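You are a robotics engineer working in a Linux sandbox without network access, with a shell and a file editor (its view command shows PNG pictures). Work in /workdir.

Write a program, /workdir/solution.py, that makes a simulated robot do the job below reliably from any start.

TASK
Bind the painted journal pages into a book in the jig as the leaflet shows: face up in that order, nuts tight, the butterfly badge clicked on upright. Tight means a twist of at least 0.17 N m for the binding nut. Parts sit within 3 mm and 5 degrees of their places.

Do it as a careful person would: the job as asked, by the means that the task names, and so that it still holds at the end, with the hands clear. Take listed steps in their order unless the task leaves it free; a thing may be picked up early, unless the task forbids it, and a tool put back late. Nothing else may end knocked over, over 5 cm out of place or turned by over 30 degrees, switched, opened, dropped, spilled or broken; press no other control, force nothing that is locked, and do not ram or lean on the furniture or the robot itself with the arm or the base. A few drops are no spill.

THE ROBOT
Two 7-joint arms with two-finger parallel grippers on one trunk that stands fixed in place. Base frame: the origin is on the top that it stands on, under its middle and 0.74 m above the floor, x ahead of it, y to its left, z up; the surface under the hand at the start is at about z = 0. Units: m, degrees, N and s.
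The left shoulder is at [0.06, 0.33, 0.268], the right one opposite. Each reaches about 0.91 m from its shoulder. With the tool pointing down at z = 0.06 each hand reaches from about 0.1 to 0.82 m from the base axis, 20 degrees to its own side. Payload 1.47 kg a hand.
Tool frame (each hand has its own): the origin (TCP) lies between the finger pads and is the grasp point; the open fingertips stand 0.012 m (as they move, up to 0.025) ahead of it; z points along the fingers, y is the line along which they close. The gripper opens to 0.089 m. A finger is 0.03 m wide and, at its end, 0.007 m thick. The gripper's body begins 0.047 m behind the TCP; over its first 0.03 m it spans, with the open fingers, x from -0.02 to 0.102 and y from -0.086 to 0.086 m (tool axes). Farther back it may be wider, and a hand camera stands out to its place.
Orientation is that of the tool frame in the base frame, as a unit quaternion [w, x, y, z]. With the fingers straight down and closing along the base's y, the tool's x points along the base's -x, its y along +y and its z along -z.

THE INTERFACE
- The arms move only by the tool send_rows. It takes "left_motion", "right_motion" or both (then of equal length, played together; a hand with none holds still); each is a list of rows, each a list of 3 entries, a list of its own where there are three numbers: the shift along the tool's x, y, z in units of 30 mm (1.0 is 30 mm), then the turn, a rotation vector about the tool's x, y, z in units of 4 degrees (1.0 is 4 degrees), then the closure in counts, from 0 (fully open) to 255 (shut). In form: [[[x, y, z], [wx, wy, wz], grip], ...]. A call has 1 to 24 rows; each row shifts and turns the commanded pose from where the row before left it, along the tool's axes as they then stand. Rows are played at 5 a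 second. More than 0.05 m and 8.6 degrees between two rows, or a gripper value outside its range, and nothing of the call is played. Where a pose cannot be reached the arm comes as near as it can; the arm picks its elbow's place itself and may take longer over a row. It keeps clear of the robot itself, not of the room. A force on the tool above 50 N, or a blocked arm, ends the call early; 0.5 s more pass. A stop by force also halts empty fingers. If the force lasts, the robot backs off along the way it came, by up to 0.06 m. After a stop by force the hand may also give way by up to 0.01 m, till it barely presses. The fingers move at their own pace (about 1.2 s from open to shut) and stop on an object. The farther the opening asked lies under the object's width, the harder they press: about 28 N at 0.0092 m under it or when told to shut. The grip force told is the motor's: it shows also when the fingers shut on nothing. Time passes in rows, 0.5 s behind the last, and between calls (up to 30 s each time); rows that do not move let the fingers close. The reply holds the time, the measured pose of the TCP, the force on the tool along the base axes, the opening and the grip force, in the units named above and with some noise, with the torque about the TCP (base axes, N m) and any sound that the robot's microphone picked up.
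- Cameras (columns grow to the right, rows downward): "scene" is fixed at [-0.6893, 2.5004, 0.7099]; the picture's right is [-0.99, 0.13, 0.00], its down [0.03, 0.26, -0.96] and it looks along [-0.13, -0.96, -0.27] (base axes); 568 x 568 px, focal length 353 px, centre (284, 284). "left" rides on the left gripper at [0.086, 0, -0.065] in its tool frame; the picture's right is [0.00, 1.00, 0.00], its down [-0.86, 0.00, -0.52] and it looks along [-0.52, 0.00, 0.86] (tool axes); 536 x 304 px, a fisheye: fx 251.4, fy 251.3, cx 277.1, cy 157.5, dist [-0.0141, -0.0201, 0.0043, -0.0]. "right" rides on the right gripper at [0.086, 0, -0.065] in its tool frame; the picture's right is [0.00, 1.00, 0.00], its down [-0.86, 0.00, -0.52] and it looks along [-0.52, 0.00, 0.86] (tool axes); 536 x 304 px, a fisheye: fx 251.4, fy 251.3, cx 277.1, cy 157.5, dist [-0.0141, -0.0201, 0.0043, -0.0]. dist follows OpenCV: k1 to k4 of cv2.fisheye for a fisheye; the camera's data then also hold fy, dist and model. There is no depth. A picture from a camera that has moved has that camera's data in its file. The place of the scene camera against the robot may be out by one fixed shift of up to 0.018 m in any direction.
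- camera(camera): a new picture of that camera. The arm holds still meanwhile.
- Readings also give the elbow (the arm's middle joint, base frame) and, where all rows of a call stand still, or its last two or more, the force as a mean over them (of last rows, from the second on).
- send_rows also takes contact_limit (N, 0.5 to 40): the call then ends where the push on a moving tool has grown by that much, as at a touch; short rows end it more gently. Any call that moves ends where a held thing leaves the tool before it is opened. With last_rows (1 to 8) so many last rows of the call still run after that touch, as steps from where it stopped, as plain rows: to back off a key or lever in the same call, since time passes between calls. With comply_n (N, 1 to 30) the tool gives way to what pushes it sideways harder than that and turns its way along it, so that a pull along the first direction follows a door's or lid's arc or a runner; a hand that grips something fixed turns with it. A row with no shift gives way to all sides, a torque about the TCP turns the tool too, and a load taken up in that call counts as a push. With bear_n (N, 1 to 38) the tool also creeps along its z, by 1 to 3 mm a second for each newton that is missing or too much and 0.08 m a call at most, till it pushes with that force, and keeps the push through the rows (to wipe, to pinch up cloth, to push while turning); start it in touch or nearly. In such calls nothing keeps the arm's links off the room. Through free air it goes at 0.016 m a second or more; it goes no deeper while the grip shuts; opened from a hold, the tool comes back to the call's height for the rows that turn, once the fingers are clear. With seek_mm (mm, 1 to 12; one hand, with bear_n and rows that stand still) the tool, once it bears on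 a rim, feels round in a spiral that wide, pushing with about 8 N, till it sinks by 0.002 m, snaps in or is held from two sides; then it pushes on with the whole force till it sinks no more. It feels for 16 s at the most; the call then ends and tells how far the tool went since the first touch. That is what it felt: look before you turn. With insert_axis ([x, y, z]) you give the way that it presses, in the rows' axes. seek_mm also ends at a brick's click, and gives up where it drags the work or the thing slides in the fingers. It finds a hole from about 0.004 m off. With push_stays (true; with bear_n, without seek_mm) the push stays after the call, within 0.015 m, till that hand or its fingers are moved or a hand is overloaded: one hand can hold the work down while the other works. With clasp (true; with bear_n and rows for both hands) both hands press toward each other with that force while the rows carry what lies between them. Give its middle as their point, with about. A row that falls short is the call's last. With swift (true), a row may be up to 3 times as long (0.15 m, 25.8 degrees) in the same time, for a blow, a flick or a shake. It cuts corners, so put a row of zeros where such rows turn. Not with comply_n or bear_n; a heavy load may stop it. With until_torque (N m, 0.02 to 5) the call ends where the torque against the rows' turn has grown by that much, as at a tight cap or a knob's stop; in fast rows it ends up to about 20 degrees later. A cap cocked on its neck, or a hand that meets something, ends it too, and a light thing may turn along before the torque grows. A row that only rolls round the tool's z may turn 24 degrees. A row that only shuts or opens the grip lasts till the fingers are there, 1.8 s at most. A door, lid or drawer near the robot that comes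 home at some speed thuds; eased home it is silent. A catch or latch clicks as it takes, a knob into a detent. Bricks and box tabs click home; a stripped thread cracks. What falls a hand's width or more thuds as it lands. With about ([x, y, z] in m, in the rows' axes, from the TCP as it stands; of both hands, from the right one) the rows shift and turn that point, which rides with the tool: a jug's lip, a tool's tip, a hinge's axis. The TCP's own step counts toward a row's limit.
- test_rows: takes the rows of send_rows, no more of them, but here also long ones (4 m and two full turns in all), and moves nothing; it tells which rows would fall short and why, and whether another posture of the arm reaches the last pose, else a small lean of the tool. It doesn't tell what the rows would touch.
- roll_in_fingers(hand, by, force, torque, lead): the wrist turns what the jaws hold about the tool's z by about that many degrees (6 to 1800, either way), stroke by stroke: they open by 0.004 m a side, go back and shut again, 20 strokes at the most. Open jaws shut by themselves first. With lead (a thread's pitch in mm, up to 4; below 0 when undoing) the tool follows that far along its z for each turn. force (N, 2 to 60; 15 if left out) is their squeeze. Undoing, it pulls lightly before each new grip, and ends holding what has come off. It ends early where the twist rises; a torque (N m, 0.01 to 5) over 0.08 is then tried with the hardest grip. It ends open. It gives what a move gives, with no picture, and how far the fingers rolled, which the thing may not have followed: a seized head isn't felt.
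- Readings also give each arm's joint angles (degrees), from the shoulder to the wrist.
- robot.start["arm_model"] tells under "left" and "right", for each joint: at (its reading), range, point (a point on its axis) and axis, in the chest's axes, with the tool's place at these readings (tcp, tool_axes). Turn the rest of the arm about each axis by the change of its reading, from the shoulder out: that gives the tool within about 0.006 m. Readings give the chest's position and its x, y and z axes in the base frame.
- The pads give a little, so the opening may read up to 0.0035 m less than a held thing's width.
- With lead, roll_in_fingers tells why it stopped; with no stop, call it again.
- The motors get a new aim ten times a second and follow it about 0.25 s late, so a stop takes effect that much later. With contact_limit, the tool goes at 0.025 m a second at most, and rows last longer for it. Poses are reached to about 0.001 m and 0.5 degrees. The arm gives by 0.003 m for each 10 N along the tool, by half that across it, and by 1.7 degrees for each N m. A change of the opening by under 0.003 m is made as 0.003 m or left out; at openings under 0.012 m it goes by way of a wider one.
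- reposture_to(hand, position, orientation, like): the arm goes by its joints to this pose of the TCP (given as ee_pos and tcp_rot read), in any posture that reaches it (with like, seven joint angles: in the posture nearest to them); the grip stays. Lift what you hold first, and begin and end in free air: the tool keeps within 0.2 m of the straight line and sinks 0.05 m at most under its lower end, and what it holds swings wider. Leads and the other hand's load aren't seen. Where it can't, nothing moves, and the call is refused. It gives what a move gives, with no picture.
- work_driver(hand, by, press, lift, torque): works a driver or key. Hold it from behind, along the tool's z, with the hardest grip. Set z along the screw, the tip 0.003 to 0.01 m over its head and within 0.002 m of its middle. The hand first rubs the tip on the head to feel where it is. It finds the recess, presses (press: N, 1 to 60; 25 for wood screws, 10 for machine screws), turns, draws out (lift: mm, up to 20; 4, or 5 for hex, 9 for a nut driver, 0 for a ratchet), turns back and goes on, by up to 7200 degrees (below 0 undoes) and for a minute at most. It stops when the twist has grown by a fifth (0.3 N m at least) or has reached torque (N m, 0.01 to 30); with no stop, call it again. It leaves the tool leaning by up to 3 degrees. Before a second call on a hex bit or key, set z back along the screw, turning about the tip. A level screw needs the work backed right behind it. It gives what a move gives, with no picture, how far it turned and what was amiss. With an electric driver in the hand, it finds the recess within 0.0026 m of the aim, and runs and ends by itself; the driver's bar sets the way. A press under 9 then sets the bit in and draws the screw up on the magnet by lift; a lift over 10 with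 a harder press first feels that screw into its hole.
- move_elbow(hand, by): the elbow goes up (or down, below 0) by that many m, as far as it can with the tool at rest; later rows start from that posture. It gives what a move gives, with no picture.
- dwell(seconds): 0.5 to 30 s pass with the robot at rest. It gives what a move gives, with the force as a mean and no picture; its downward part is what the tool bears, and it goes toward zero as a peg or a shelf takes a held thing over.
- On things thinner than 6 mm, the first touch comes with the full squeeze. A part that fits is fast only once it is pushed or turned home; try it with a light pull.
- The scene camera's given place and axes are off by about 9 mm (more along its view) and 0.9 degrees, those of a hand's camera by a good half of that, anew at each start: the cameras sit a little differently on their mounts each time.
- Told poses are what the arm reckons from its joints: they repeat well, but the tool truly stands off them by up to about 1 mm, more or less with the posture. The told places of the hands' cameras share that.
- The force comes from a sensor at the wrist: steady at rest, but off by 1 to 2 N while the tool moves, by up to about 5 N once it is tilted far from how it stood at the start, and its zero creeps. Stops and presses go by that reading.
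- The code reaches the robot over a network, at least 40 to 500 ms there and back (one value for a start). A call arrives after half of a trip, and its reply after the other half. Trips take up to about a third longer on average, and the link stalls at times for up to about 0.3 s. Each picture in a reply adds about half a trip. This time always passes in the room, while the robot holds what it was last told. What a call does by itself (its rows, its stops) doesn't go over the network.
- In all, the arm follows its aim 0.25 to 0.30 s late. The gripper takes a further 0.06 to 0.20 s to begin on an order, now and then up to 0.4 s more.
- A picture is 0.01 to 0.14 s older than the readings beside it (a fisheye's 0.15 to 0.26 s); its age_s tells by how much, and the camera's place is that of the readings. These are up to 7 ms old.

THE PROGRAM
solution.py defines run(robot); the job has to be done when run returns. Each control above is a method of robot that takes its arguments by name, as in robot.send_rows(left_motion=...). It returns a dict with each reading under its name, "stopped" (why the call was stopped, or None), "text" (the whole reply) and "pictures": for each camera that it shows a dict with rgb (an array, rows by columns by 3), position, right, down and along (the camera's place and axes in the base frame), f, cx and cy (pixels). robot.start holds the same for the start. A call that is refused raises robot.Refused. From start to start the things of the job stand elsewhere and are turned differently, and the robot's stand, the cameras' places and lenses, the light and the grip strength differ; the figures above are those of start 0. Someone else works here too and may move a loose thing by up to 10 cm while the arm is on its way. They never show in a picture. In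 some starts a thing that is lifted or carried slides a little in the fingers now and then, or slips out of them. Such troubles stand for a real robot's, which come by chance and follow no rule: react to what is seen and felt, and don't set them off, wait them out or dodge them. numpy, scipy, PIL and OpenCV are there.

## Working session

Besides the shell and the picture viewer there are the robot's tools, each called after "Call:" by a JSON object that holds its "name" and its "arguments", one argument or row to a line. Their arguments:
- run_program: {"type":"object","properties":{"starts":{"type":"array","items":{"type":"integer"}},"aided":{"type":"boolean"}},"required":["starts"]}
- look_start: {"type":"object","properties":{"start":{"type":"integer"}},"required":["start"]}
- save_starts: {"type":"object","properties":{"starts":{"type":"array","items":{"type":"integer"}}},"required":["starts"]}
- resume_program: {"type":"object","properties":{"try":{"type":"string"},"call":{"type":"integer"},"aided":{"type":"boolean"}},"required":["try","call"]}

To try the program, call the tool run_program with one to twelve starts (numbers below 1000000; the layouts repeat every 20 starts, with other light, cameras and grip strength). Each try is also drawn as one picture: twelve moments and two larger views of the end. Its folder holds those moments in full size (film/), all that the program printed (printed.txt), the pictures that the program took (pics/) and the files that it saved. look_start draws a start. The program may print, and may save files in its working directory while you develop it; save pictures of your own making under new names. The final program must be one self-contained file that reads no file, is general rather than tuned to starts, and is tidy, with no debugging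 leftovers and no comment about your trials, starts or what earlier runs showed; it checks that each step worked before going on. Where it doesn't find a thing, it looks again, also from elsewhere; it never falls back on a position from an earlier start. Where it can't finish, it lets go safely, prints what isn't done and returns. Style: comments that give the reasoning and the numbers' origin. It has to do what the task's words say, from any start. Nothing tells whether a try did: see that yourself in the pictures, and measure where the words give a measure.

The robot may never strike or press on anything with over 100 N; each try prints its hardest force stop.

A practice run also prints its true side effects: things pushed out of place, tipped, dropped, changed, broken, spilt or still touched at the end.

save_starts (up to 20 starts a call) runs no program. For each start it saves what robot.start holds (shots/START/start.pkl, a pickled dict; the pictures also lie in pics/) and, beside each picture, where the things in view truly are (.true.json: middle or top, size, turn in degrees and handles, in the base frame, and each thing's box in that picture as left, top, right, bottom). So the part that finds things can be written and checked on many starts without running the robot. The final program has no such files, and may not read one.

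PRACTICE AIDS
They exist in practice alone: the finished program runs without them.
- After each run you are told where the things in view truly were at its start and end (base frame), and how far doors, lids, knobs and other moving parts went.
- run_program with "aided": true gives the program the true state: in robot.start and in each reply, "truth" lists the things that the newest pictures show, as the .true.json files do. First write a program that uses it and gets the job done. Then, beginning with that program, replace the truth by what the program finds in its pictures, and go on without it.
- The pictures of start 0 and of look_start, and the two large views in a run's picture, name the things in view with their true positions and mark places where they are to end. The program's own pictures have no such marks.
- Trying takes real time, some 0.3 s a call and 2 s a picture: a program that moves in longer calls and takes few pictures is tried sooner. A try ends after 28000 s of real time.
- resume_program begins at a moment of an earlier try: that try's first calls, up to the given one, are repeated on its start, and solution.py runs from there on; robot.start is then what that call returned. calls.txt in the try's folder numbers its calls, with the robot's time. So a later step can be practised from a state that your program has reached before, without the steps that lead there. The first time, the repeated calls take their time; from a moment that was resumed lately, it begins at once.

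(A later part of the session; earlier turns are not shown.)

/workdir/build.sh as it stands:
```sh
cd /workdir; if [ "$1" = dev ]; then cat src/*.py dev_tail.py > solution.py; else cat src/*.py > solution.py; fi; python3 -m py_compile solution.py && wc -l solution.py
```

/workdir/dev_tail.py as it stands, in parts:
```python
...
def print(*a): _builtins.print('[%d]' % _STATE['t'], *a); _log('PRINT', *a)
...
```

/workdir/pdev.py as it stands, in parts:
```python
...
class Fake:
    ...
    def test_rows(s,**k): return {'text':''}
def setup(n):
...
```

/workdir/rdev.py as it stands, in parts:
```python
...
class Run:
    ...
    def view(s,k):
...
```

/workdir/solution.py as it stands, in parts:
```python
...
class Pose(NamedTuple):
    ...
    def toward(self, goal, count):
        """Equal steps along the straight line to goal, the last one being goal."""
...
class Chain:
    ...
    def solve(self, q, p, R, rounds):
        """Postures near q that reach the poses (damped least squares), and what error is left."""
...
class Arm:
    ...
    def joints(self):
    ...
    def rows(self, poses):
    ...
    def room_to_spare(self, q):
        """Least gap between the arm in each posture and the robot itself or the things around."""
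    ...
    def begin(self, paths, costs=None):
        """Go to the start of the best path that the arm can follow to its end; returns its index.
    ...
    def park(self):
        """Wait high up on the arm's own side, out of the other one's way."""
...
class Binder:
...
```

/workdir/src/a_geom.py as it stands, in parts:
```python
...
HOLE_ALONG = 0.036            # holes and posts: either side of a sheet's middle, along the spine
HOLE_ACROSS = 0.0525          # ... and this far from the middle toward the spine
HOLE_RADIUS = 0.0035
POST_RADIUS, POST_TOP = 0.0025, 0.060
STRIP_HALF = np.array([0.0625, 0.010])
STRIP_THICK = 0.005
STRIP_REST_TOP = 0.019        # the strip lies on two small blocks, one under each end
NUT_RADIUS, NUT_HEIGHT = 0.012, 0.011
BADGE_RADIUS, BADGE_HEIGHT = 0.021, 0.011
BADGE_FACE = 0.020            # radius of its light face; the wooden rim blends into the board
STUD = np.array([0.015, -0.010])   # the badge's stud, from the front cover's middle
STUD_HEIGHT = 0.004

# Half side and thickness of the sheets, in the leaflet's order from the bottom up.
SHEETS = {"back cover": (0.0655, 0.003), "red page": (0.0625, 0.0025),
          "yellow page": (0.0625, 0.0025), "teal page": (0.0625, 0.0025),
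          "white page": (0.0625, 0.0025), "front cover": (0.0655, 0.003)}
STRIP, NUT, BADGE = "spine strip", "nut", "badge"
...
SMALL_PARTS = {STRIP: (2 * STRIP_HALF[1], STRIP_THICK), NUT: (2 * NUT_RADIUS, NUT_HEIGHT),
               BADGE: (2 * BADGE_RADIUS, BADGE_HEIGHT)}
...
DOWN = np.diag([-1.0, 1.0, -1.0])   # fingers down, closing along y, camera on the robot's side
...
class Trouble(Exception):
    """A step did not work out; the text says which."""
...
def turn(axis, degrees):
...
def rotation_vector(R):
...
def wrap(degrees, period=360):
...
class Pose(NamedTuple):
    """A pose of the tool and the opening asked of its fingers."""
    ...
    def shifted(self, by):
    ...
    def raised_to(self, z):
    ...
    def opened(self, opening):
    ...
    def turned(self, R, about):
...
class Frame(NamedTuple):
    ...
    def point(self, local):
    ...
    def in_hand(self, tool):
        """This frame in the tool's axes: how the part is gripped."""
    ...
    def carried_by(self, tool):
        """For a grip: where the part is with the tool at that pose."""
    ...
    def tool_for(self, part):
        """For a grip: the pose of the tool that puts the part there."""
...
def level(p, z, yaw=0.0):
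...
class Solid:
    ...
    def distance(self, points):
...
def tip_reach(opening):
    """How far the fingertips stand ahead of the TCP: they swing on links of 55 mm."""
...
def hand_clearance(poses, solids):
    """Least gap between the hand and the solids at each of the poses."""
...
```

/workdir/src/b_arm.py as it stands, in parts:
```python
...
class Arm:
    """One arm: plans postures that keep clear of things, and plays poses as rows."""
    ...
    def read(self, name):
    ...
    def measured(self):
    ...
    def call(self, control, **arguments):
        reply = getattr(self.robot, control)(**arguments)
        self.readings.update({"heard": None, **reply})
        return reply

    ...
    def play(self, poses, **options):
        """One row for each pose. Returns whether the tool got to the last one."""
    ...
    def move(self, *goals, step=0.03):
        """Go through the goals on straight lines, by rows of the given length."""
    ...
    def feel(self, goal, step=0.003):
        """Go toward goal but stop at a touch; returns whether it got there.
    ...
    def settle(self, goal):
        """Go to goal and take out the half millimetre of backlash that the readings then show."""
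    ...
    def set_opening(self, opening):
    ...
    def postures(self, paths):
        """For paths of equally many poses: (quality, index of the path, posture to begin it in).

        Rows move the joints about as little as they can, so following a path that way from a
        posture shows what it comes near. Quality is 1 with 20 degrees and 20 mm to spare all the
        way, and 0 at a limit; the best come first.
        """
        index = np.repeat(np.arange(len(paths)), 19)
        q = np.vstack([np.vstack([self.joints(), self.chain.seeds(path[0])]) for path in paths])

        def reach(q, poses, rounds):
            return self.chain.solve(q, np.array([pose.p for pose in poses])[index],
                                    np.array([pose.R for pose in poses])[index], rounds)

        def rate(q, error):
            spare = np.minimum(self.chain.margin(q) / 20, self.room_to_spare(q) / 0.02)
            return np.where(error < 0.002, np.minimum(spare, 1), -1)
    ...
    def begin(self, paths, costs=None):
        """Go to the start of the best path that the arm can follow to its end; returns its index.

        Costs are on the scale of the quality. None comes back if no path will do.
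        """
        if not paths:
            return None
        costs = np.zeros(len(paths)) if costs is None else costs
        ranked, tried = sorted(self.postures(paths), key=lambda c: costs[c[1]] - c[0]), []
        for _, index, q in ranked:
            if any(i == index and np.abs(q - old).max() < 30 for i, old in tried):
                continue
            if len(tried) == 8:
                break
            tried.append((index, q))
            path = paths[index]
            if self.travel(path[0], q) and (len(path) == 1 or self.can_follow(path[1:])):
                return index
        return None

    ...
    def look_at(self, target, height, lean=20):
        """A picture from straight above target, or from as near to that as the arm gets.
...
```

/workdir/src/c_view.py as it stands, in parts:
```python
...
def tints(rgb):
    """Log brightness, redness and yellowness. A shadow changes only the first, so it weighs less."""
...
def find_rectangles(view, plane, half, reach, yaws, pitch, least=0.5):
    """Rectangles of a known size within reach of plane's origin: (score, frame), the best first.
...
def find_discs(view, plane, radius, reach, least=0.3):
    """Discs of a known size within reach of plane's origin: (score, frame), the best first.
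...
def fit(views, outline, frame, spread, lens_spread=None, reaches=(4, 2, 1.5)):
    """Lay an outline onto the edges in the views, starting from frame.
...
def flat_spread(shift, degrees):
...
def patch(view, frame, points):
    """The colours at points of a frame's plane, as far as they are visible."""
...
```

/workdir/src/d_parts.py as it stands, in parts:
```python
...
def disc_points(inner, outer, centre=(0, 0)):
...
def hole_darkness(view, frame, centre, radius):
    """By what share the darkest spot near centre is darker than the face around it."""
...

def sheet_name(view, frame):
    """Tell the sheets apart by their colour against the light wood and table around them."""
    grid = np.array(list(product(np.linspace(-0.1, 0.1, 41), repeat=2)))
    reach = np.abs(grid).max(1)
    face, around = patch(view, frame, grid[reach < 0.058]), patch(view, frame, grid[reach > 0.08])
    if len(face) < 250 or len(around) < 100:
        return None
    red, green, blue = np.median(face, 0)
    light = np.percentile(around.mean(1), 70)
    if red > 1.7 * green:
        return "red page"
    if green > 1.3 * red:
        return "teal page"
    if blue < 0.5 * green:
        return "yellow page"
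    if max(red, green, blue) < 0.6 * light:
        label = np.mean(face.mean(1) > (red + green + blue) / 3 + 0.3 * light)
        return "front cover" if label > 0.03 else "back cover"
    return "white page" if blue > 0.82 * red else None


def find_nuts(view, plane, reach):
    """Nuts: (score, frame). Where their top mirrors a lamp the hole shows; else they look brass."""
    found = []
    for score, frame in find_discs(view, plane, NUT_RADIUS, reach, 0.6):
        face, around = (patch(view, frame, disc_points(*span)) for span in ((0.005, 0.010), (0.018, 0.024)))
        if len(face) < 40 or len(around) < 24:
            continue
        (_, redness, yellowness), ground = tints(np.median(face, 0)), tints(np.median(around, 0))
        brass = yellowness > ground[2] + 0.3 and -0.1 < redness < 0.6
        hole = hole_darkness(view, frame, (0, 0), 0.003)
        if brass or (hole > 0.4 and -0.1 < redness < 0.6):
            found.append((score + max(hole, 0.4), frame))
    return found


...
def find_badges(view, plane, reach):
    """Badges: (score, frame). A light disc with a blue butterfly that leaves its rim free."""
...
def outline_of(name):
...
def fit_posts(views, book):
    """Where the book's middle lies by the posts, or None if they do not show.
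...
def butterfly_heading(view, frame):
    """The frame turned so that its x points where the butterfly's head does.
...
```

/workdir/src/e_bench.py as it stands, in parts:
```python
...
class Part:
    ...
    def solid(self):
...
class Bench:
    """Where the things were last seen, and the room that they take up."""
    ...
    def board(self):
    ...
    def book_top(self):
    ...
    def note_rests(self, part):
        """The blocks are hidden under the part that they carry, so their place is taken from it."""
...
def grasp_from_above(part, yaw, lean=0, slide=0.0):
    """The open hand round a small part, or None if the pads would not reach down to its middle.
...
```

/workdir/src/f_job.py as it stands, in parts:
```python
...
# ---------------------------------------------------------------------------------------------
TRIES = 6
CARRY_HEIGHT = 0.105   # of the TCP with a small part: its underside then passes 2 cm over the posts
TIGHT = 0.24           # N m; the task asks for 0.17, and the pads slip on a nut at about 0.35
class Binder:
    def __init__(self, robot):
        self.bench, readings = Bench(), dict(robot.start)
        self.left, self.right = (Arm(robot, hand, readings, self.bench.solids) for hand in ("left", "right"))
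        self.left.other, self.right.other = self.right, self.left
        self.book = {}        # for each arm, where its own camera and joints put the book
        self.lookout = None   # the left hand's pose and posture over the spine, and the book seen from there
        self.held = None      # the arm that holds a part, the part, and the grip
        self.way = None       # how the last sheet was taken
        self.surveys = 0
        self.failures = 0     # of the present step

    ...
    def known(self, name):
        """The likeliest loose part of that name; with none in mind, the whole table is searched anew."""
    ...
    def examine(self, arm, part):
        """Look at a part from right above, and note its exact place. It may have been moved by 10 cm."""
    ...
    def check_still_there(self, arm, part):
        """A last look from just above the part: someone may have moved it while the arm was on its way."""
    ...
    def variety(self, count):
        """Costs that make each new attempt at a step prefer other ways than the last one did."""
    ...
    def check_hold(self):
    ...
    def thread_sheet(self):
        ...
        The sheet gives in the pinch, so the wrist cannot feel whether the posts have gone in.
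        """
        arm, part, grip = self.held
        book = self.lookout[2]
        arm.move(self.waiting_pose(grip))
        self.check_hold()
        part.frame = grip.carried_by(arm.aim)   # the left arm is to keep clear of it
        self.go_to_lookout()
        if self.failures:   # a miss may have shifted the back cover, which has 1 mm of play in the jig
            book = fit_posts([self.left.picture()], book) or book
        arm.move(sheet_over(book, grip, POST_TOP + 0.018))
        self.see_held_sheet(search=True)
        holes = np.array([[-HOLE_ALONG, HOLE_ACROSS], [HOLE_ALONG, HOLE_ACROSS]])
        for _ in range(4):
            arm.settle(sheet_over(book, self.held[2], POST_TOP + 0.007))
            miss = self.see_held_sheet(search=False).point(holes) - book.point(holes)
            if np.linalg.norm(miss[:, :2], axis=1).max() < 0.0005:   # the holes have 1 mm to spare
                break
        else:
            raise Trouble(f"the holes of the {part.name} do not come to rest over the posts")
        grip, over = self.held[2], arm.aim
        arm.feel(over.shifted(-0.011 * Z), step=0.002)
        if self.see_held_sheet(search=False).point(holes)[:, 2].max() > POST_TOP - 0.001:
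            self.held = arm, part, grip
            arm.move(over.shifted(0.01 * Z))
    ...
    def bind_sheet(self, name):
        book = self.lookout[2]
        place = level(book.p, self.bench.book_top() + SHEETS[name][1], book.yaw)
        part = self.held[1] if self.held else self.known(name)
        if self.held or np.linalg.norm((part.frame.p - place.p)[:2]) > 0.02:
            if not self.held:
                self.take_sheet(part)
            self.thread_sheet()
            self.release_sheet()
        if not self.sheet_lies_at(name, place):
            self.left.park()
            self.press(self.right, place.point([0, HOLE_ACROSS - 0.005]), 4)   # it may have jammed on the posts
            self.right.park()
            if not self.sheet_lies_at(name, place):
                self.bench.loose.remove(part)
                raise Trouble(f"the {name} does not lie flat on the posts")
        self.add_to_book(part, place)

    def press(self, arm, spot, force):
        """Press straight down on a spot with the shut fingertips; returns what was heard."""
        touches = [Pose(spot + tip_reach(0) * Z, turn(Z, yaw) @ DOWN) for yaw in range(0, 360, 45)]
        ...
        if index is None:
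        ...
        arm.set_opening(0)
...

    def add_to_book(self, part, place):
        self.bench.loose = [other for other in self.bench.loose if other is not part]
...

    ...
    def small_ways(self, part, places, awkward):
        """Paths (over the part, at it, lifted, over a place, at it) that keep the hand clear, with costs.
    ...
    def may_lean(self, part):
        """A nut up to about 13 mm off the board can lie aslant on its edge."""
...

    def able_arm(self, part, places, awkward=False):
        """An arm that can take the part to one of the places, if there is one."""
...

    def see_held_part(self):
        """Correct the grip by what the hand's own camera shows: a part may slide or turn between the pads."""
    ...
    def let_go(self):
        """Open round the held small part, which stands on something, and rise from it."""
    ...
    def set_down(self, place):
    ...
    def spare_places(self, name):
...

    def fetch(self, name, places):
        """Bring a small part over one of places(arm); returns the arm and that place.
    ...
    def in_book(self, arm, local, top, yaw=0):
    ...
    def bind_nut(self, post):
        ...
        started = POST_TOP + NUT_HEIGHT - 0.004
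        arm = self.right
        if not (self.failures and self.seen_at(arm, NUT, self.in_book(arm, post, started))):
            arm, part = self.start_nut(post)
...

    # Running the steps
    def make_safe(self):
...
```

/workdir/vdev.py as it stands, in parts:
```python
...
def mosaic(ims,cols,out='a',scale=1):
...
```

```bash
cd /workdir; cat > r3.py <<'EOF'
from rdev import *
R=Run(23,0); R4=Run(23,4)
k4=[i for i,p in enumerate(R4.pics) if 'seen_at' in p['who']][0]
ims=[R.view(76).rgb,R.view(77).rgb,R4.view(k4).rgb,R.view(69).rgb]
ims=[cv2.resize(np.clip(i,0,255).astype(np.uint8)[30:274,110:450],None,fx=2,fy=2,interpolation=cv2.INTER_CUBIC) for i in ims]
mosaic(ims,2)
for k in (76,77):
    v=R.view(k); place=R.b.in_book(R.b.right,[HOLE_ALONG,HOLE_ACROSS],.067)
    print([(round(s,2),f.p) for s,f in find_discs(v,place,NUT_RADIUS,np.full(2,.008),.3)], find_nuts(v,place,np.full(2,.008)))
v=R4.view(k4); place=R4.b.in_book(R4.b.right,[0,HOLE_ACROSS],.05)
print([(round(s,2),f.p,[hole_darkness(v,f,(x,0),HOLE_RADIUS) for x in (-.036,.036)]) for s,f in find_rectangles(v,place,STRIP_HALF,np.full(2,.008),(-3,0,3),.001,.3)])
EOF
python3 r3.py
```

```text
[(np.float32(0.87), array([ 0.3233, -0.0164,  0.067 ]))] []
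[(np.float32(0.87), array([ 0.3233, -0.0174,  0.067 ]))] [(np.float32(1.3218173), Frame(p=array([ 0.3233, -0.0174,  0.067 ]), R=array([[ 1.    , -0.0008,  0.    ],
       [ 0.0008,  1.    ,  0.    ],
       [ 0.    ,  0.    ,  1.    ]])))]
[(np.float32(0.67), array([0.2836, 0.0348, 0.05  ]), [np.float32(0.0039513707), np.float32(0.27413082)]), (np.float32(0.57), array([0.2956, 0.0348, 0.05  ]), [np.float32(0.0040084124), np.float32(0.02493608)])]
```

View /workdir/view/a.png

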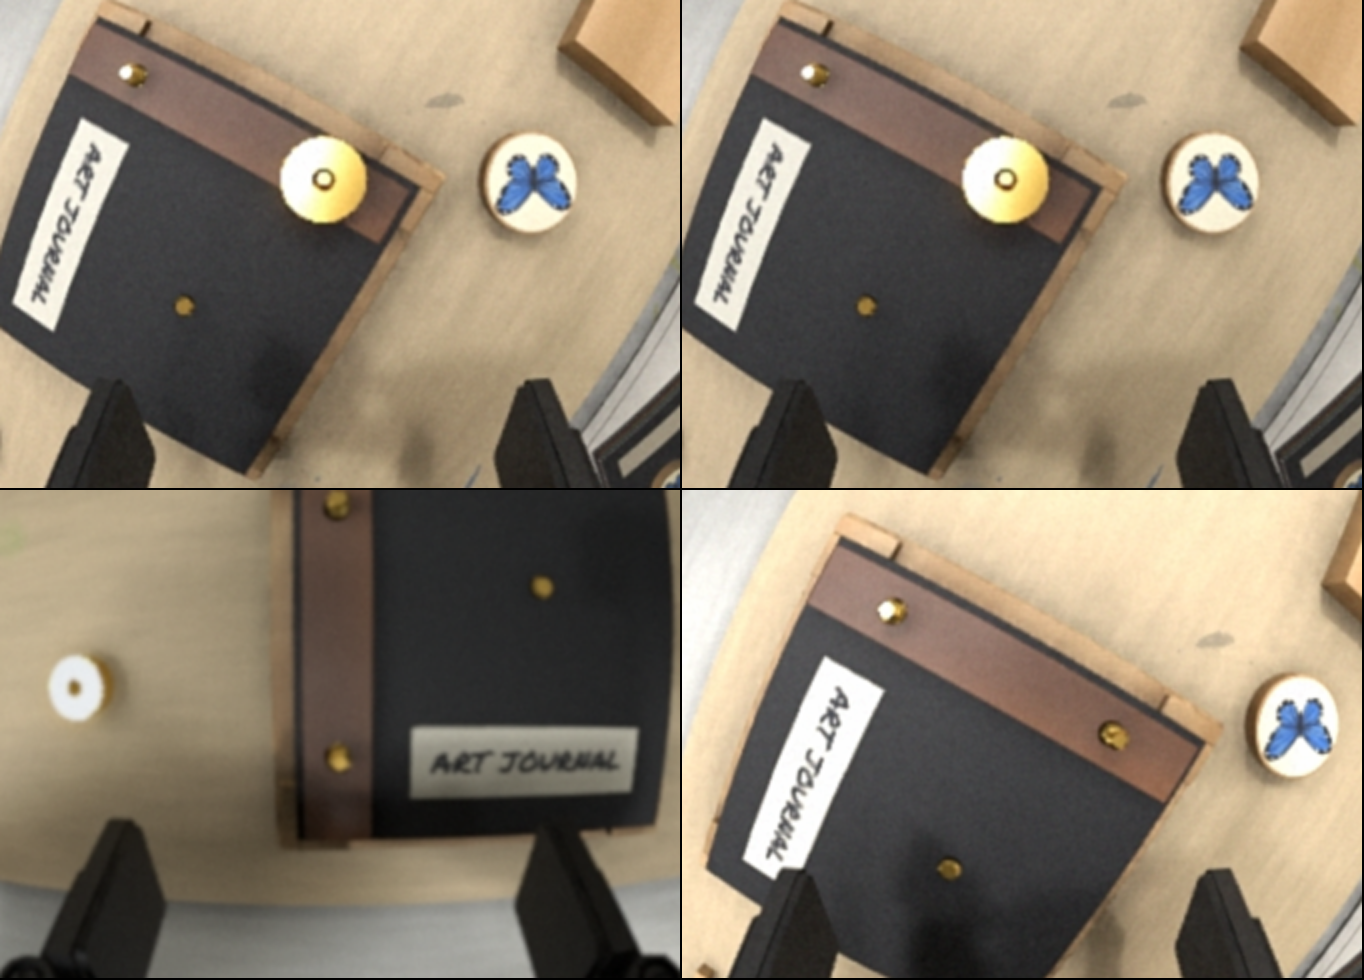

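```bash
cd /workdir
python3 - <<'EOF'
import re
def sub(f,a,b,n=1):
    s=open(f).read(); assert s.count(a)>=1,(f,a); assert n!=1 or s.count(a)==1,(f,a,s.count(a)); open(f,'w').write(s.replace(a,b))
def between(f,a,b,new):
    s=open(f).read(); i=s.index(a); j=s.index(b,i) if b else len(s); open(f,'w').write(s[:i]+new+s[j:])
open('ed.py','w').write('''def sub(f,a,b):
    f='/workdir/src/'+f; s=open(f).read(); assert s.count(a)==1,(f,a,s.count(a)); open(f,'w').write(s.replace(a,b))
def between(f,a,b,new):
    f='/workdir/src/'+f; s=open(f).read(); assert s.count(a)==1,(f,a,s.count(a)); i=s.index(a); j=s.index(b,i+1) if b else len(s); open(f,'w').write(s[:i]+new+s[j:])
A,B,C,D,E,F='a_geom.py b_arm.py c_view.py d_parts.py e_bench.py f_job.py'.split()
''')
EOF
python3 - <<'EOF'
from ed import *
between(B,'    def settle(self','    def set_opening','''    def settle(self, goal):
        """Go to goal as nearly as the joints allow: they move in steps of about a millimetre."""
        self.move(goal, step=0.01)
        for _ in range(4):
            miss = goal.p - self.measured().p
            if np.linalg.norm(miss[:2]) < 0.0004:
                break
            self.play([self.aim.shifted(0.7 * miss)])

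''')
between(E,'def grasp_from_above',None,'''def grasp_from_above(part, yaw, lean=0, aside=0.0):
    """The open hand round a small part, or None if the pads would not cover its middle.

    lean tips the hand about its closing line; aside takes the part off the middle of the pads.
    """
    width, height = SMALL_PARTS[part.name]
    R = turn(Z, yaw) @ turn(Y, lean) @ DOWN
    # The tips' lower corner ends a little above the part's underside.
    tips = part.frame.p + aside * turn(Z, yaw) @ X + (min(0.002, height / 4) - height + 0.015 * abs(R[2, 0])) * Z
    middle = (part.frame.p - height / 2 * Z - tips) @ R
    if part.name != STRIP and (abs(middle[0]) > 0.0115 or middle[2] > -0.001):
        return None
    return Pose(tips - tip_reach(width) * R[:, 2], R, width + 0.016)
''')
between(F,'    def small_ways','    def may_lean','''    def small_ways(self, part, places, awkward):
        """Paths (over the part, at it, lifted, over a place, at it) that keep the hand clear, with costs.

        With awkward, the hand may also lean and take the part off its middle.
        """
        solids, ways = self.bench.solids(without=part), []
        width, height = SMALL_PARTS[part.name]
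        walls = [solid for solid in solids if solid.distance(part.frame.p - height * Z) > 0.001]
        yaws, leans, asides = np.arange(0, 360, 30) + self.bench.jig.yaw, (0,), [(0,)]
        if awkward:
            leans, asides = range(-50, 51, 10), [np.arange(-0.016, 0.017, 0.002)]
        if part.name == STRIP:   # where it is taken along its length matters to the arm, not to the hand
            yaws, asides = np.array([0, 180]) + part.frame.yaw, [(0,), (-0.02,), (0.02,)] + [(-0.045,), (0.045,)] * awkward
        elif self.may_lean(part):   # the jaws then have to close nearly along the board's edge
            yaws = np.array([0, -15, 15, 180, 165, 195]) + self.bench.jig.yaw
        for yaw, lean, choices in product(yaws, leans, asides):
            grasps = []
            for aside in choices:
                grasp = grasp_from_above(part, yaw, lean, aside)
                if grasp is None:
                    continue
                poses = [grasp.shifted(0.012 * k * Z) for k in range(4)] + [grasp.opened(width)]
                if hand_clearance(poses, solids).min() > 0.0008:
                    gap = min(hand_clearance(poses, walls).min(), 0.008)
                    grasps.append((abs(lean) / 60 + 15 * abs(aside) - 50 * gap, grasp))
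            if not grasps:
                continue
            cost, grasp = min(grasps, key=lambda item: item[0])
            ends = [part.frame.in_hand(grasp).tool_for(place) for place in places]
            gaps = hand_clearance([end.opened(grasp.opening) for end in ends], solids)
            swings = [np.linalg.norm(rotation_vector(grasp.R.T @ end.R)) for end in ends]
            for i in [i for i in np.argsort(swings) if gaps[i] > 0.0008][:3]:
                ways.append((cost + 0.05 * swings[i], [grasp.shifted(0.036 * Z), grasp, grasp.raised_to(CARRY_HEIGHT).opened(0),
                                                       ends[i].raised_to(CARRY_HEIGHT), ends[i]]))
        return ways

''')
EOF
cat > p3.py <<'EOF'
from pdev import *
for n in map(int,sys.argv[1:]):
    b=setup(n); B=b.bench
    B.loose=[p for p in B.loose if p.name not in SHEETS]; B.bound.append(Part('front cover',level(B.jig.p,.045)))
    part=[p for p in B.loose if p.name==STRIP]
    if not part: part=Part(STRIP,level(B.jig.p+[-.02,-.17,0],.024)); B.loose.append(part); B.note_rests(part)
    else: part=part[0]; part.frame=level(part.frame.p,.024,0)
    out=[]
    for arm in (b.right,b.left):
        for aw in (False,True):
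            t=time.time()
            places=b.spare_places(STRIP) if aw else [b.in_book(arm,[0,HOLE_ACROSS],.05,y) for y in (0,180)]
            ways=b.small_ways(part,places,aw); r=arm.postures([p for _,p in ways]) if ways else []
            r=sorted(r,key=lambda c:ways[c[1]][0]-c[0])
            if r:
                g=ways[r[0][1]][1][1]; out.append('%s%d q%.2f off%.3f lean%.0f'%(arm.hand[0],aw,r[0][0],g.p[0]-part.frame.p[0],np.degrees(np.arcsin(g.R[0,2]))))
            else: out.append('%s%d none'%(arm.hand[0],aw))
    print(n,part.frame.p[:2],' | '.join(out))
EOF
python3 p3.py 0 1 2 3 5 7 9 11 12 13 14 15 17 18 19; cat p1.py | head -40
```

```text
0 [ 0.266 -0.24 ] r0 q0.19 off0.000 lean0 | r1 q0.92 off0.009 lean-20 | l0 q0.91 off0.000 lean0 | l1 q0.91 off0.000 lean0
1 [ 0.266 -0.09 ] r0 q0.94 off0.000 lean0 | r1 q0.94 off0.000 lean0 | l0 q0.85 off0.000 lean0 | l1 q0.93 off0.000 lean0
2 [ 0.266 -0.19 ] r0 q0.54 off0.000 lean0 | r1 q0.75 off0.004 lean-10 | l0 q0.91 off0.000 lean0 | l1 q0.91 off0.000 lean0
3 [ 0.266 -0.09 ] r0 q0.94 off0.000 lean0 | r1 q0.94 off0.000 lean0 | l0 q0.85 off0.000 lean0 | l1 q0.82 off0.004 lean-10
5 [ 0.216 -0.19 ] r0 q0.08 off0.000 lean0 | r1 q0.71 off0.009 lean-20 | l0 q0.91 off0.000 lean0 | l1 q0.91 off0.000 lean0
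7 [ 0.216 -0.29 ] r0 none | r1 q0.85 off0.013 lean-30 | l0 q0.84 off0.000 lean0 | l1 q0.84 off0.000 lean0
9 [ 0.216 -0.24 ] r0 q-0.06 off0.020 lean0 | r1 q0.92 off0.013 lean-30 | l0 q0.91 off0.000 lean0 | l1 q0.91 off0.000 lean0
11 [ 0.266 -0.24 ] r0 q0.20 off0.000 lean0 | r1 q0.90 off0.009 lean-20 | l0 q0.91 off0.000 lean0 | l1 q0.91 off0.000 lean0
12 [ 0.266 -0.19 ] r0 q0.53 off0.000 lean0 | r1 q0.75 off0.004 lean-10 | l0 q0.91 off0.000 lean0 | l1 q0.91 off0.000 lean0
13 [ 0.266 -0.24 ] r0 q0.20 off0.000 lean0 | r1 q0.90 off0.009 lean-20 | l0 q0.91 off0.000 lean0 | l1 q0.91 off0.000 lean0
14 [ 0.216 -0.24 ] r0 q-0.16 off0.000 lean0 | r1 q0.91 off0.013 lean-30 | l0 q0.91 off0.000 lean0 | l1 q0.91 off0.000 lean0
15 [ 0.266 -0.09 ] r0 q0.94 off0.000 lean0 | r1 q0.94 off0.000 lean0 | l0 q0.85 off0.000 lean0 | l1 q0.79 off0.004 lean-10
17 [ 0.266 -0.14 ] r0 q0.63 off0.000 lean0 | r1 q0.94 off0.004 lean-10 | l0 q0.92 off0.000 lean0 | l1 q0.92 off0.000 lean0
18 [ 0.216 -0.24 ] r0 q-0.01 off0.020 lean0 | r1 q0.87 off0.013 lean-30 | l0 q0.91 off0.000 lean0 | l1 q0.91 off0.000 lean0
19 [ 0.266 -0.19 ] r0 q0.53 off0.000 lean0 | r1 q0.75 off0.004 lean-10 | l0 q0.91 off0.000 lean0 | l1 q0.87 off0.000 lean0
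from pdev import *
for n in map(int,sys.argv[1:]):
    b=setup(n); B=b.bench; o='%2d %s'%(n,B.jig.p[:2]); t0=time.time()
    for name in list(SHEETS)[1:]:
        part=b.known(name); ways=b.sheet_ways(part); r=b.right.postures([w[2] for w in ways]) if ways else []
        if r:
            q,i,_=max(r,key=lambda c:c[0]-ways[c[1]][0]); w=ways[i][1]
            o+=' | %s n%d q%.2f th%d x%.0f y%d s%d'%(name[0],len({c[1] for c in r}),q,np.degrees(np.arcsin(-w.under.R[2,2])),part.frame.local(w.under.p)[0]*1000,wrap(heading(w.under.R[:,2])-90-part.frame.yaw),np.sign(w.under.R[2,1]))
        else: o+=' | %s NONE(%d)'%(name[0],len(ways))
        b.add_to_book(part,level(B.jig.p,B.book_top()+SHEETS[name][1]))
    o+=' ||'
    for part in list(B.loose):
        pl={STRIP:lambda a:[b.in_book(a,[0,HOLE_ACROSS],.05,y) for y in (0,180)],NUT:lambda a:[b.in_book(a,[-.036,HOLE_ACROSS],.071,y) for y in range(0,360,90)],BADGE:lambda a:[b.in_book(a,STUD,.056)]}[part.name]
        a=None if b.may_lean(part) else b.able_arm(part,pl); k=''
        if a is None: a=b.able_arm(part,lambda a:b.spare_places(part.name),True); k='*'
        o+=' %s:%s%s'%(part.name[:2],a.hand[0] if a else 'NONE%s'%part.frame.p[:2],k)
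    print(o,'%.0fs'%(time.time()-t0),flush=True)
```

```bash
cd /workdir; cat src/*.py > solution.py; cat >> solution.py <<'EOF'

def run(robot):
    b=Binder(robot); a=b.left; b.left.park(); b.right.park()
    for yaw in (0,180,90):
        P=Pose(np.array([.26,-.1,.12]), turn(Z,yaw)@DOWN, 0.04)
        print(yaw,a.begin([[P]]), a.joints())
        for goal in ([.216,-.24,.08],[.216,-.29,.08],[.216,-.29,.045],[.17,-.24,.08],[.216,-.35,.08],[.3,-.35,.08]):
            G=Pose(np.array(goal),P.R,.04)
            r=robot.test_rows(**a.rows(P.toward(G,10)))
            q=a.chain.solve(a.joints()[None],G.p,G.R[None],20)[0]
            print('  ',goal,'model gap %.3f'%a.room_to_spare(q)[0],r['text'][:170].replace('\n',' '))
EOF
```

```text
(no output)
```

Call:
{"name": "run_program", "arguments": {
  "starts": [7],
  "aided": true
}}

```text
start 7: the program ran to its end; ended at 23 s after 24 calls; force stops 0; side effects: none; picture: runs/025_start7/film.png
truly, at the start (base frame, m): red painted page middle [0.203, -0.455, 0.03], turned -86.0 degrees; yellow butterfly page middle [0.359, 0.215, 0.03], turned -93.0 degrees; teal painted page middle [0.203, 0.215, 0.03], turned -88.0 degrees; white intention page middle [0.359, 0.06, 0.03], turned -95.0 degrees; front cover middle [0.359, -0.455, 0.033], turned -87.0 degrees; spine strip middle [0.216, -0.29, 0.022], turned -90.0 degrees; binding nut middle [0.23, 0.121, 0.015], turned -14.0 degrees; binding nut middle [0.231, 0.08, 0.015], turned 90.0 degrees; butterfly badge middle [0.378, -0.094, 0.015], turned -46.0 degrees; back cover middle [0.236, -0.12, 0.044], turned -90.0 degrees; binding leaflet middle [0.548, -0.12, 0.133], turned -90.0 degrees; binding board middle [0.281, -0.12, 0.018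], turned -90.0 degrees
truly, at the end (base frame, m): red painted page middle [0.203, -0.455, 0.03], turned -86.0 degrees; yellow butterfly page middle [0.359, 0.215, 0.03], turned -93.0 degrees; teal painted page middle [0.203, 0.215, 0.03], turned -88.0 degrees; white intention page middle [0.359, 0.06, 0.03], turned -95.0 degrees; front cover middle [0.359, -0.455, 0.033], turned -87.0 degrees; spine strip middle [0.216, -0.29, 0.022], turned -90.0 degrees; binding nut middle [0.23, 0.121, 0.015], turned -14.0 degrees; binding nut middle [0.231, 0.08, 0.015], turned 90.0 degrees; butterfly badge middle [0.378, -0.094, 0.015], turned -46.0 degrees; back cover middle [0.236, -0.12, 0.044], turned -90.0 degrees; binding board middle [0.281, -0.12, 0.018], turned -90.0 degrees; binding leaflet middle [0.548, -0.12, 0.133], turned -90.0 degrees; small blue canvas middle [0.541, -0.63, 0.009], turned -86.0 degrees
in reach
   [0.216, -0.29, 0.08] model gap -0.003 left hand would fall short: row 10 (row 10: the arm would meet the other arm; short by 0.015 m and 0.0 degrees; no clear posture reaches the last pose from here; it does 
   [0.216, -0.29, 0.045] model gap -0.003 left hand would fall short: row 10 (row 10: the arm would meet the other arm; short by 0.021 m and 0.0 degrees; no clear posture reaches the last pose from here; it does 
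   [0.17, -0.24, 0.08] model gap 0.008 left hand would fall short: row 9, 10 (row 9: the arm would meet the other arm; short by 0.017 m and 0.0 degrees; no clear posture reaches the last pose from here; it doe
   [0.216, -0.35, 0.08] model gap -0.010 left hand would fall short: row 8, 9, 10 (row 8: the arm would meet the robot's body; short by 0.01 m and 0.0 degrees; no clear posture reaches the last pose from here; i
   [0.3, -0.35, 0.08] model gap 0.072 every row is in reach
180 0 [ 65.9   9.   -0.8 125.    0.4  45.9  64.6]
   [0.216, -0.24, 0.08] model gap 0.064 every row is in reach
   [0.216, -0.29, 0.08] model gap 0.041 every row is in reach
   [0.216, -0.29, 0.045] model gap 0.041 every row is in reach
   [0.17, -0.24, 0.08] model gap 0.027 left hand would fall short: row 8, 9, 10 (row 8: the arm would meet the other arm; short by 0.003 m and 0.0 degrees; no clear posture reaches the last pose from here; it 
   [0.216, -0.35, 0.08] model gap 0.024 every row is in reach
   [0.3, -0.35, 0.08] model gap 0.084 every row is in reach
90 0 [ 62.5   9.1   2.5 124.8  -0.4  46.1 -24.9]
   [0.216, -0.24, 0.08] model gap 0.064 left hand would fall short: row 10 (row 10: the arm would meet the other arm; short by 0.005 m and 0.0 degrees; no clear posture reaches the last pose from here; it does 
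   [0.216, -0.29, 0.08] model gap 0.042 left hand would fall short: row 9, 10 (row 9: the arm would meet the other arm; short by 0.019 m and 0.0 degrees; no clear posture reaches the last pose from here; it doe
   [0.216, -0.29, 0.045] model gap 0.043 every row is in reach
   [0.17, -0.24, 0.08] model gap 0.024 left hand would fall short: row 8, 9, 10 (row 8: the arm would meet the other arm; short by 0.003 m and 0.0 degrees; no clear posture reaches the last pose from here; it 
   [0.216, -0.35, 0.08] model gap 0.025 left hand would fall short: row 10 (row 10: the arm would meet the robot's body; short by 0.026 m and 0.0 degrees; no clear posture reaches the last pose from here; it do
   [0.3, -0.35, 0.08] model gap 0.085 every row is in reach
```

```bash
cd /workdir; grep -h "seek_mm" runs/023_start*/log.txt | sed 's/.*since the first touch//' | cut -c1-330; python3 - <<'EOF'
from ed import *
between(F,'    def able_arm','    def see_held_part','''    def approach(self, arm, part, places, awkward):
        """Bring the open hand over a small part; returns the path to go on by, or None if there is none."""
        arm.other.park()
        if not arm.postures([path for _, path in self.small_ways(part, places, awkward)]):
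            return None
        self.examine(arm, part)
        ways = self.small_ways(part, places, awkward) if awkward or not self.may_lean(part) else []
        index = arm.begin([path for _, path in ways], [cost for cost, _ in ways] + self.variety(len(ways)))
        return None if index is None else ways[index][1]

    def carry(self, arm, part, path):
        """Take a small part from above and bring it over the end of the path; returns its place there."""
        above, grasp, lifted, over, end = path
        self.check_still_there(arm, part)
        arm.move(above, grasp.shifted(0.015 * Z))
        if not arm.feel(grasp) and np.linalg.norm(arm.aim.p - grasp.p) > (0.008 if self.may_lean(part) else 0.003):
            raise Trouble(f"the fingers met something on their way down to the {part.name}")
        arm.set_opening(0)
        self.held = arm, part, part.frame.in_hand(arm.aim)
        self.check_hold()
        arm.move(lifted, step=0.015)
        arm.move(over, step=0.025)
        self.check_hold()
        return self.held[2].carried_by(end)

''')
between(F,'    def fetch','    # Running the steps','''    def fetch(self, name, local, top, yaws):
        """Bring a small part over its place in the book; returns the arm and that place.

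        A part that no plumb hand can take there is first set down on the open board.
        """
        part = self.known(name)
        for arm, awkward in ((self.right, False), (self.left, False), (self.right, True), (self.left, True)):
            if awkward:
                path = self.approach(arm, part, self.spare_places(name), True)
                if path:
                    self.set_down(self.carry(arm, part, path))
                    part.score = max(other.score for other in self.bench.loose) + 1
                    return self.fetch(name, local, top, yaws)
            elif not self.may_lean(part):
                path = self.approach(arm, part, [self.in_book(arm, local, top, yaw) for yaw in yaws], False)
                if path:
                    return arm, self.carry(arm, part, path)
        self.bench.loose.remove(part)   # it may have been a mistake; if not, the next search finds it again
        raise Trouble(f"neither hand can take the {name} where it lies")

    def in_book(self, arm, local, top, yaw=0):
        book = self.book[arm]
        return level(book.point(local), top, book.yaw + yaw)

    def seen_in_book(self, name, local, top):
        """The part of that name if a look from above shows it at that place in the book; else None."""
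        self.left.park()
        place, reach = self.in_book(self.right, local, top), np.full(2, 0.008)
        view = self.right.look_at(place.p, 0.17 if name == STRIP else 0.14)
        # The posts fill the holes now, so the strip is told by its brown and a nut by its rim alone.
        if name == STRIP:
            found = [(score, frame) for score, frame in find_rectangles(view, place, STRIP_HALF, reach, (-3, 0, 3), 0.001)
                     if redness(view, frame, (0, 0)) > redness(view, frame, (0.01, -0.03)) + 0.1]
        else:
            found = find_discs(view, place, NUT_RADIUS, reach, 0.6) if name == NUT else find_badges(view, place, reach)
        if not found:
            return None
        frame = fit([view], outline_of(name), max(found, key=lambda item: item[0])[1], flat_spread(0.002, 1))[0]
        if np.linalg.norm(frame.p - place.p) > 0.003:
            return None
        self.bench.loose = [part for part in self.bench.loose
                            if part.name != name or np.linalg.norm((part.frame.p - place.p)[:2]) > 0.02]
        return butterfly_heading(view, frame) if name == BADGE else frame

    def put_in_book(self, name, local, top, put):
        """Have a small part lie at its place, by calling put unless a former attempt has left it there."""
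        frame = self.seen_in_book(name, local, top) if self.failures else None
        if frame is None:
            put(local, top)
            frame = self.seen_in_book(name, local, top)
        if frame is None:
            raise Trouble(f"the {name} does not sit at its place in the book")
        return frame

    def put_strip(self, local, top):
        arm, place = self.fetch(STRIP, local, top, (0, 180))
        hover = POST_TOP + STRIP_THICK + 0.004
        # From beside the posts one picture shows both them and the strip, so the camera's errors cancel.
        arm.move(self.held[2].tool_for(level(place.p - 0.03 * self.book[arm].R[:, 1], hover, place.yaw)))
        posts = fit_posts([self.see_held_part()], self.book[arm]) or self.book[arm]
        yaw = posts.yaw + 180 * round((place.yaw - posts.yaw) / 180)
        arm.settle(self.held[2].tool_for(level(posts.point(local), hover, yaw)))
        low = arm.aim.shifted((top + 0.001 - hover) * Z)
        if not arm.feel(low, step=0.0015) and arm.aim.p[2] > low.p[2] + 0.003:
            arm.play([arm.aim] * 3, bear_n=5, seek_mm=3)
        if arm.measured().p[2] > low.p[2] + 0.004:
            raise Trouble("the spine strip did not go onto the posts")
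        self.let_go()

    def bind_strip(self):
        top = self.bench.book_top() + STRIP_THICK
        strip = self.put_in_book(STRIP, [0, HOLE_ACROSS], top, self.put_strip)
        self.press(strip.p, 5, f"the {STRIP} does not lie flat")
        self.bench.bound.append(Part(STRIP, strip))

    def put_round(self, name, yaws, local, top):
        """Set a nut on its post or the badge on its stud, which it sinks onto by 3 or 4 mm."""
        arm, place = self.fetch(name, local, top, yaws)
        arm.move(self.held[2].tool_for(place).shifted(0.012 * Z))
        self.see_held_part()
        seen = self.held[2].carried_by(arm.aim)
        over = arm.aim.turned(turn(Z, wrap(place.yaw - seen.yaw) if name == BADGE else 0), seen.p)
        arm.settle(over.shifted(place.p + 0.007 * Z - seen.p))
        arm.play([arm.aim] * 3, bear_n=6, seek_mm=4)
        self.check_hold()
        self.let_go()

    def grasp_in_book(self, part, swings):
        """Put the right hand's open fingers round a part in the book, with room to turn it by those angles."""
        arm, solids = self.right, self.bench.solids()
        grasps = [grasp_from_above(part, yaw) for yaw in range(0, 360, 45)]
        paths = [[grasp.shifted(0.04 * Z), grasp, *[grasp.turned(turn(Z, swing), grasp.p) for swing in swings]] for grasp in grasps]
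        index = arm.begin(paths)
        if index is None:
            raise Trouble(f"the right hand cannot be brought over the {part.name}")
        arm.move(paths[index][0], grasps[index].shifted(0.015 * Z))
        if not arm.feel(grasps[index]):
            raise Trouble(f"the fingers met something on their way down to the {part.name}")

    def bind_nut(self, post):
        arm, home = self.right, self.bench.book_top() + STRIP_THICK + NUT_HEIGHT
        nut = self.put_in_book(NUT, post, home + THREAD_TRAVEL, partial(self.put_round, NUT, range(0, 360, 90)))
        # A former attempt may have run the nut part of the way down.
        top = self.press(nut.p, 3) if self.failures else nut.p[2]
        self.grasp_in_book(Part(NUT, self.in_book(arm, post, top)), (75, -75))
        for _ in range(5):   # a call makes nearly three turns
            reply = arm.call("roll_in_fingers", hand=arm.hand, by=1800, force=15, torque=TIGHT, lead=1000 * THREAD_PITCH)
            arm.aim = arm.measured()
            if reply["stopped"]:
                break
        arm.move(arm.aim.shifted(0.04 * Z), step=0.015)
        if "rose to the torque" not in (reply["stopped"] or ""):
            raise Trouble(f"the nut did not get tight: {reply['stopped']}")
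        self.press(self.in_book(arm, post, home).p, 3, "the nut is not down on the strip")
        self.bench.bound.append(Part(NUT, self.in_book(arm, post, home)))

    def bind_badge(self):
        arm, home = self.right, self.bench.book_top() + BADGE_HEIGHT
        badge = self.put_in_book(BADGE, STUD, home, partial(self.put_round, BADGE, (0,)))
        # Pushed by the jaws, the badge would slide between them before it clicks at about 18 N.
        self.press(badge.p, 25)
        if not self.readings["clicked"]:
            raise Trouble("the badge did not click")
        for _ in range(3):
            badge = self.seen_in_book(BADGE, STUD, home)
            if badge is None:
                raise Trouble("the badge is not on its stud")
            askew = wrap(self.book[arm].yaw - badge.yaw)
            if abs(askew) < 2.5:
                return
            self.grasp_in_book(Part(BADGE, badge), (askew,))
            arm.set_opening(0)
            self.held = arm, Part(BADGE, badge), badge.in_hand(arm.aim)
            arm.move(arm.aim.turned(turn(Z, askew), arm.aim.p))
            self.let_go()
        raise Trouble("the badge is not upright")

''')
between(F,'    def press(self','    def add_to_book','''    def press(self, spot, force, complaint=None):
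        """Press straight down on a spot with the right hand's shut fingertips; returns the height felt.

        With a complaint, it is a failure if that is over 2 mm above the spot.
        """
        arm = self.right
        self.left.park()
        touches = [Pose(spot + tip_reach(0) * Z, turn(Z, yaw) @ DOWN) for yaw in range(0, 360, 45)]
        index = arm.begin([[touch.shifted(0.04 * Z), touch] for touch in touches])
        if index is None:
            raise Trouble("the right hand cannot be brought over the book")
        arm.move(touches[index].shifted(0.012 * Z))
        arm.set_opening(0)
        arm.play([arm.aim] * 18, bear_n=force)
        height = arm.measured().p[2] - tip_reach(0)
        arm.move(touches[index].shifted(0.04 * Z), step=0.015)
        if complaint and height > spot[2] + 0.002:
            raise Trouble(complaint)
        return height

''')
sub(F,'''            self.left.park()
            self.press(self.right, place.point([0, HOLE_ACROSS - 0.005]), 4)''','''            self.press(place.point([0, HOLE_ACROSS - 0.005]), 4)''')
sub(F,'''        self.bench, readings = Bench(), dict(robot.start)
        self.left, self.right = (Arm(robot, hand, readings, self.bench.solids) for hand in ("left", "right"))''',
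'''        self.bench, self.readings = Bench(), dict(robot.start, clicked=False)
        self.left, self.right = (Arm(robot, hand, self.readings, self.bench.solids) for hand in ("left", "right"))''')
sub(B,'''        self.readings.update({"heard": None, **reply})
''','''        self.readings.update(reply)
        self.readings["clicked"] |= "snap" in str(reply.get("heard"))
''')
sub(B,'''        index = np.repeat(np.arange(len(paths)), 19)
''','''        if not paths:
            return []
        index = np.repeat(np.arange(len(paths)), 19)
''')
sub(B,'''        if not paths:
            return None
        costs =''','''        costs =''')
sub(A,'''NUT_RADIUS, NUT_HEIGHT = 0.012, 0.011
''','''NUT_RADIUS, NUT_HEIGHT = 0.012, 0.011
THREAD_PITCH, THREAD_TRAVEL = 0.001, 0.006   # from where the thread takes down to the strip
''')
sub(A,'STUD_HEIGHT = 0.004\n','')
sub(D,'''def sheet_name(''','''def redness(view, frame, centre):
    spot = patch(view, frame, disc_points(0.002, 0.006, centre))
    return tints(np.median(spot, 0))[1] if len(spot) else 0.0


def sheet_name(''')
sub(D,'''(_, redness, yellowness), ground''','''(_, red, yellow), ground''')
sub(D,'''        brass = yellowness > ground[2] + 0.3 and -0.1 < redness < 0.6
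        hole = hole_darkness(view, frame, (0, 0), 0.003)
        if brass or (hole > 0.4 and -0.1 < redness < 0.6):
            found.append((score + max(hole, 0.4), frame))''','''        dark = hole_darkness(view, frame, (0, 0), 0.003)
        if (yellow > ground[2] + 0.3 or dark > 0.4) and -0.1 < red < 0.6:
            found.append((score + max(dark, 0.4), frame))''')
sub(F,'''        for _ in range(4):
            arm.settle(sheet_over''','''        for _ in range(6):
            arm.settle(sheet_over''')
sub(F,'.max() < 0.0005:','.max() < 0.0007:')
sub(F,'        if self.failures:   # a miss','        if self.failures % 2:   # a miss')
sub(F,'TRIES = 6','TRIES = 8')
sub(F,'arm, solids = self.right, self.bench.solids()\n        grasps','arm = self.right\n        grasps')
EOF
sh build.sh dev
```

```text
: [0.0004, -0.0003, -0.0005]', 'stopped in row 3 (right hand): it sank and bears again, or is held from two sides; the commanded pose is now the measured one']
: [-0.0013, 0.0003, -0.0002]', 'stopped in row 3 (right hand): it sank and bears again, or is held from two sides; the commanded pose is now the measured one']
1773 solution.py
```

```bash
cd /workdir; python3 - <<'EOF'
from ed import *
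between(F,'    def fetch','    def in_book','''    def bring_into_the_open(self, part):
        """Set a part that no plumb hand can take to the book down on the open board."""
        for arm in (self.right, self.left):
            path = self.approach(arm, part, self.spare_places(part.name), awkward=True)
            if path:
                return self.set_down(self.carry(arm, part, path))
        self.bench.loose.remove(part)   # it may have been a mistake; if not, the next search finds it again
        raise Trouble(f"neither hand can take the {part.name} where it lies")

    def fetch(self, name, local, top, yaws):
        """Bring a small part over its place in the book; returns the arm and that place."""
        part = self.known(name)
        for again in (False, True):
            if again:
                self.bring_into_the_open(part)
            for arm in (self.right, self.left):
                places = [self.in_book(arm, local, top, yaw) for yaw in yaws]
                path = None if self.may_lean(part) else self.approach(arm, part, places, awkward=False)
                if path:
                    return arm, self.carry(arm, part, path)
        raise Trouble(f"the {name} cannot be taken to the book")

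''')
EOF
sh build.sh dev; cat > pr.sh <<'EOF'
# usage: pr.sh run  -> trouble lines of each start
for d in runs/$1_start*; do echo "== $d $(grep -c 'PRINT done' $d/log.txt) steps, $(tail -1 $d/log.txt | cut -c1-12)"; grep PRINT $d/log.txt | grep -v "PRINT done" | sed 's/the commanded pose.*//; s/PRINT  *//' | cut -c1-150; done
EOF
```

```text
1775 solution.py
```

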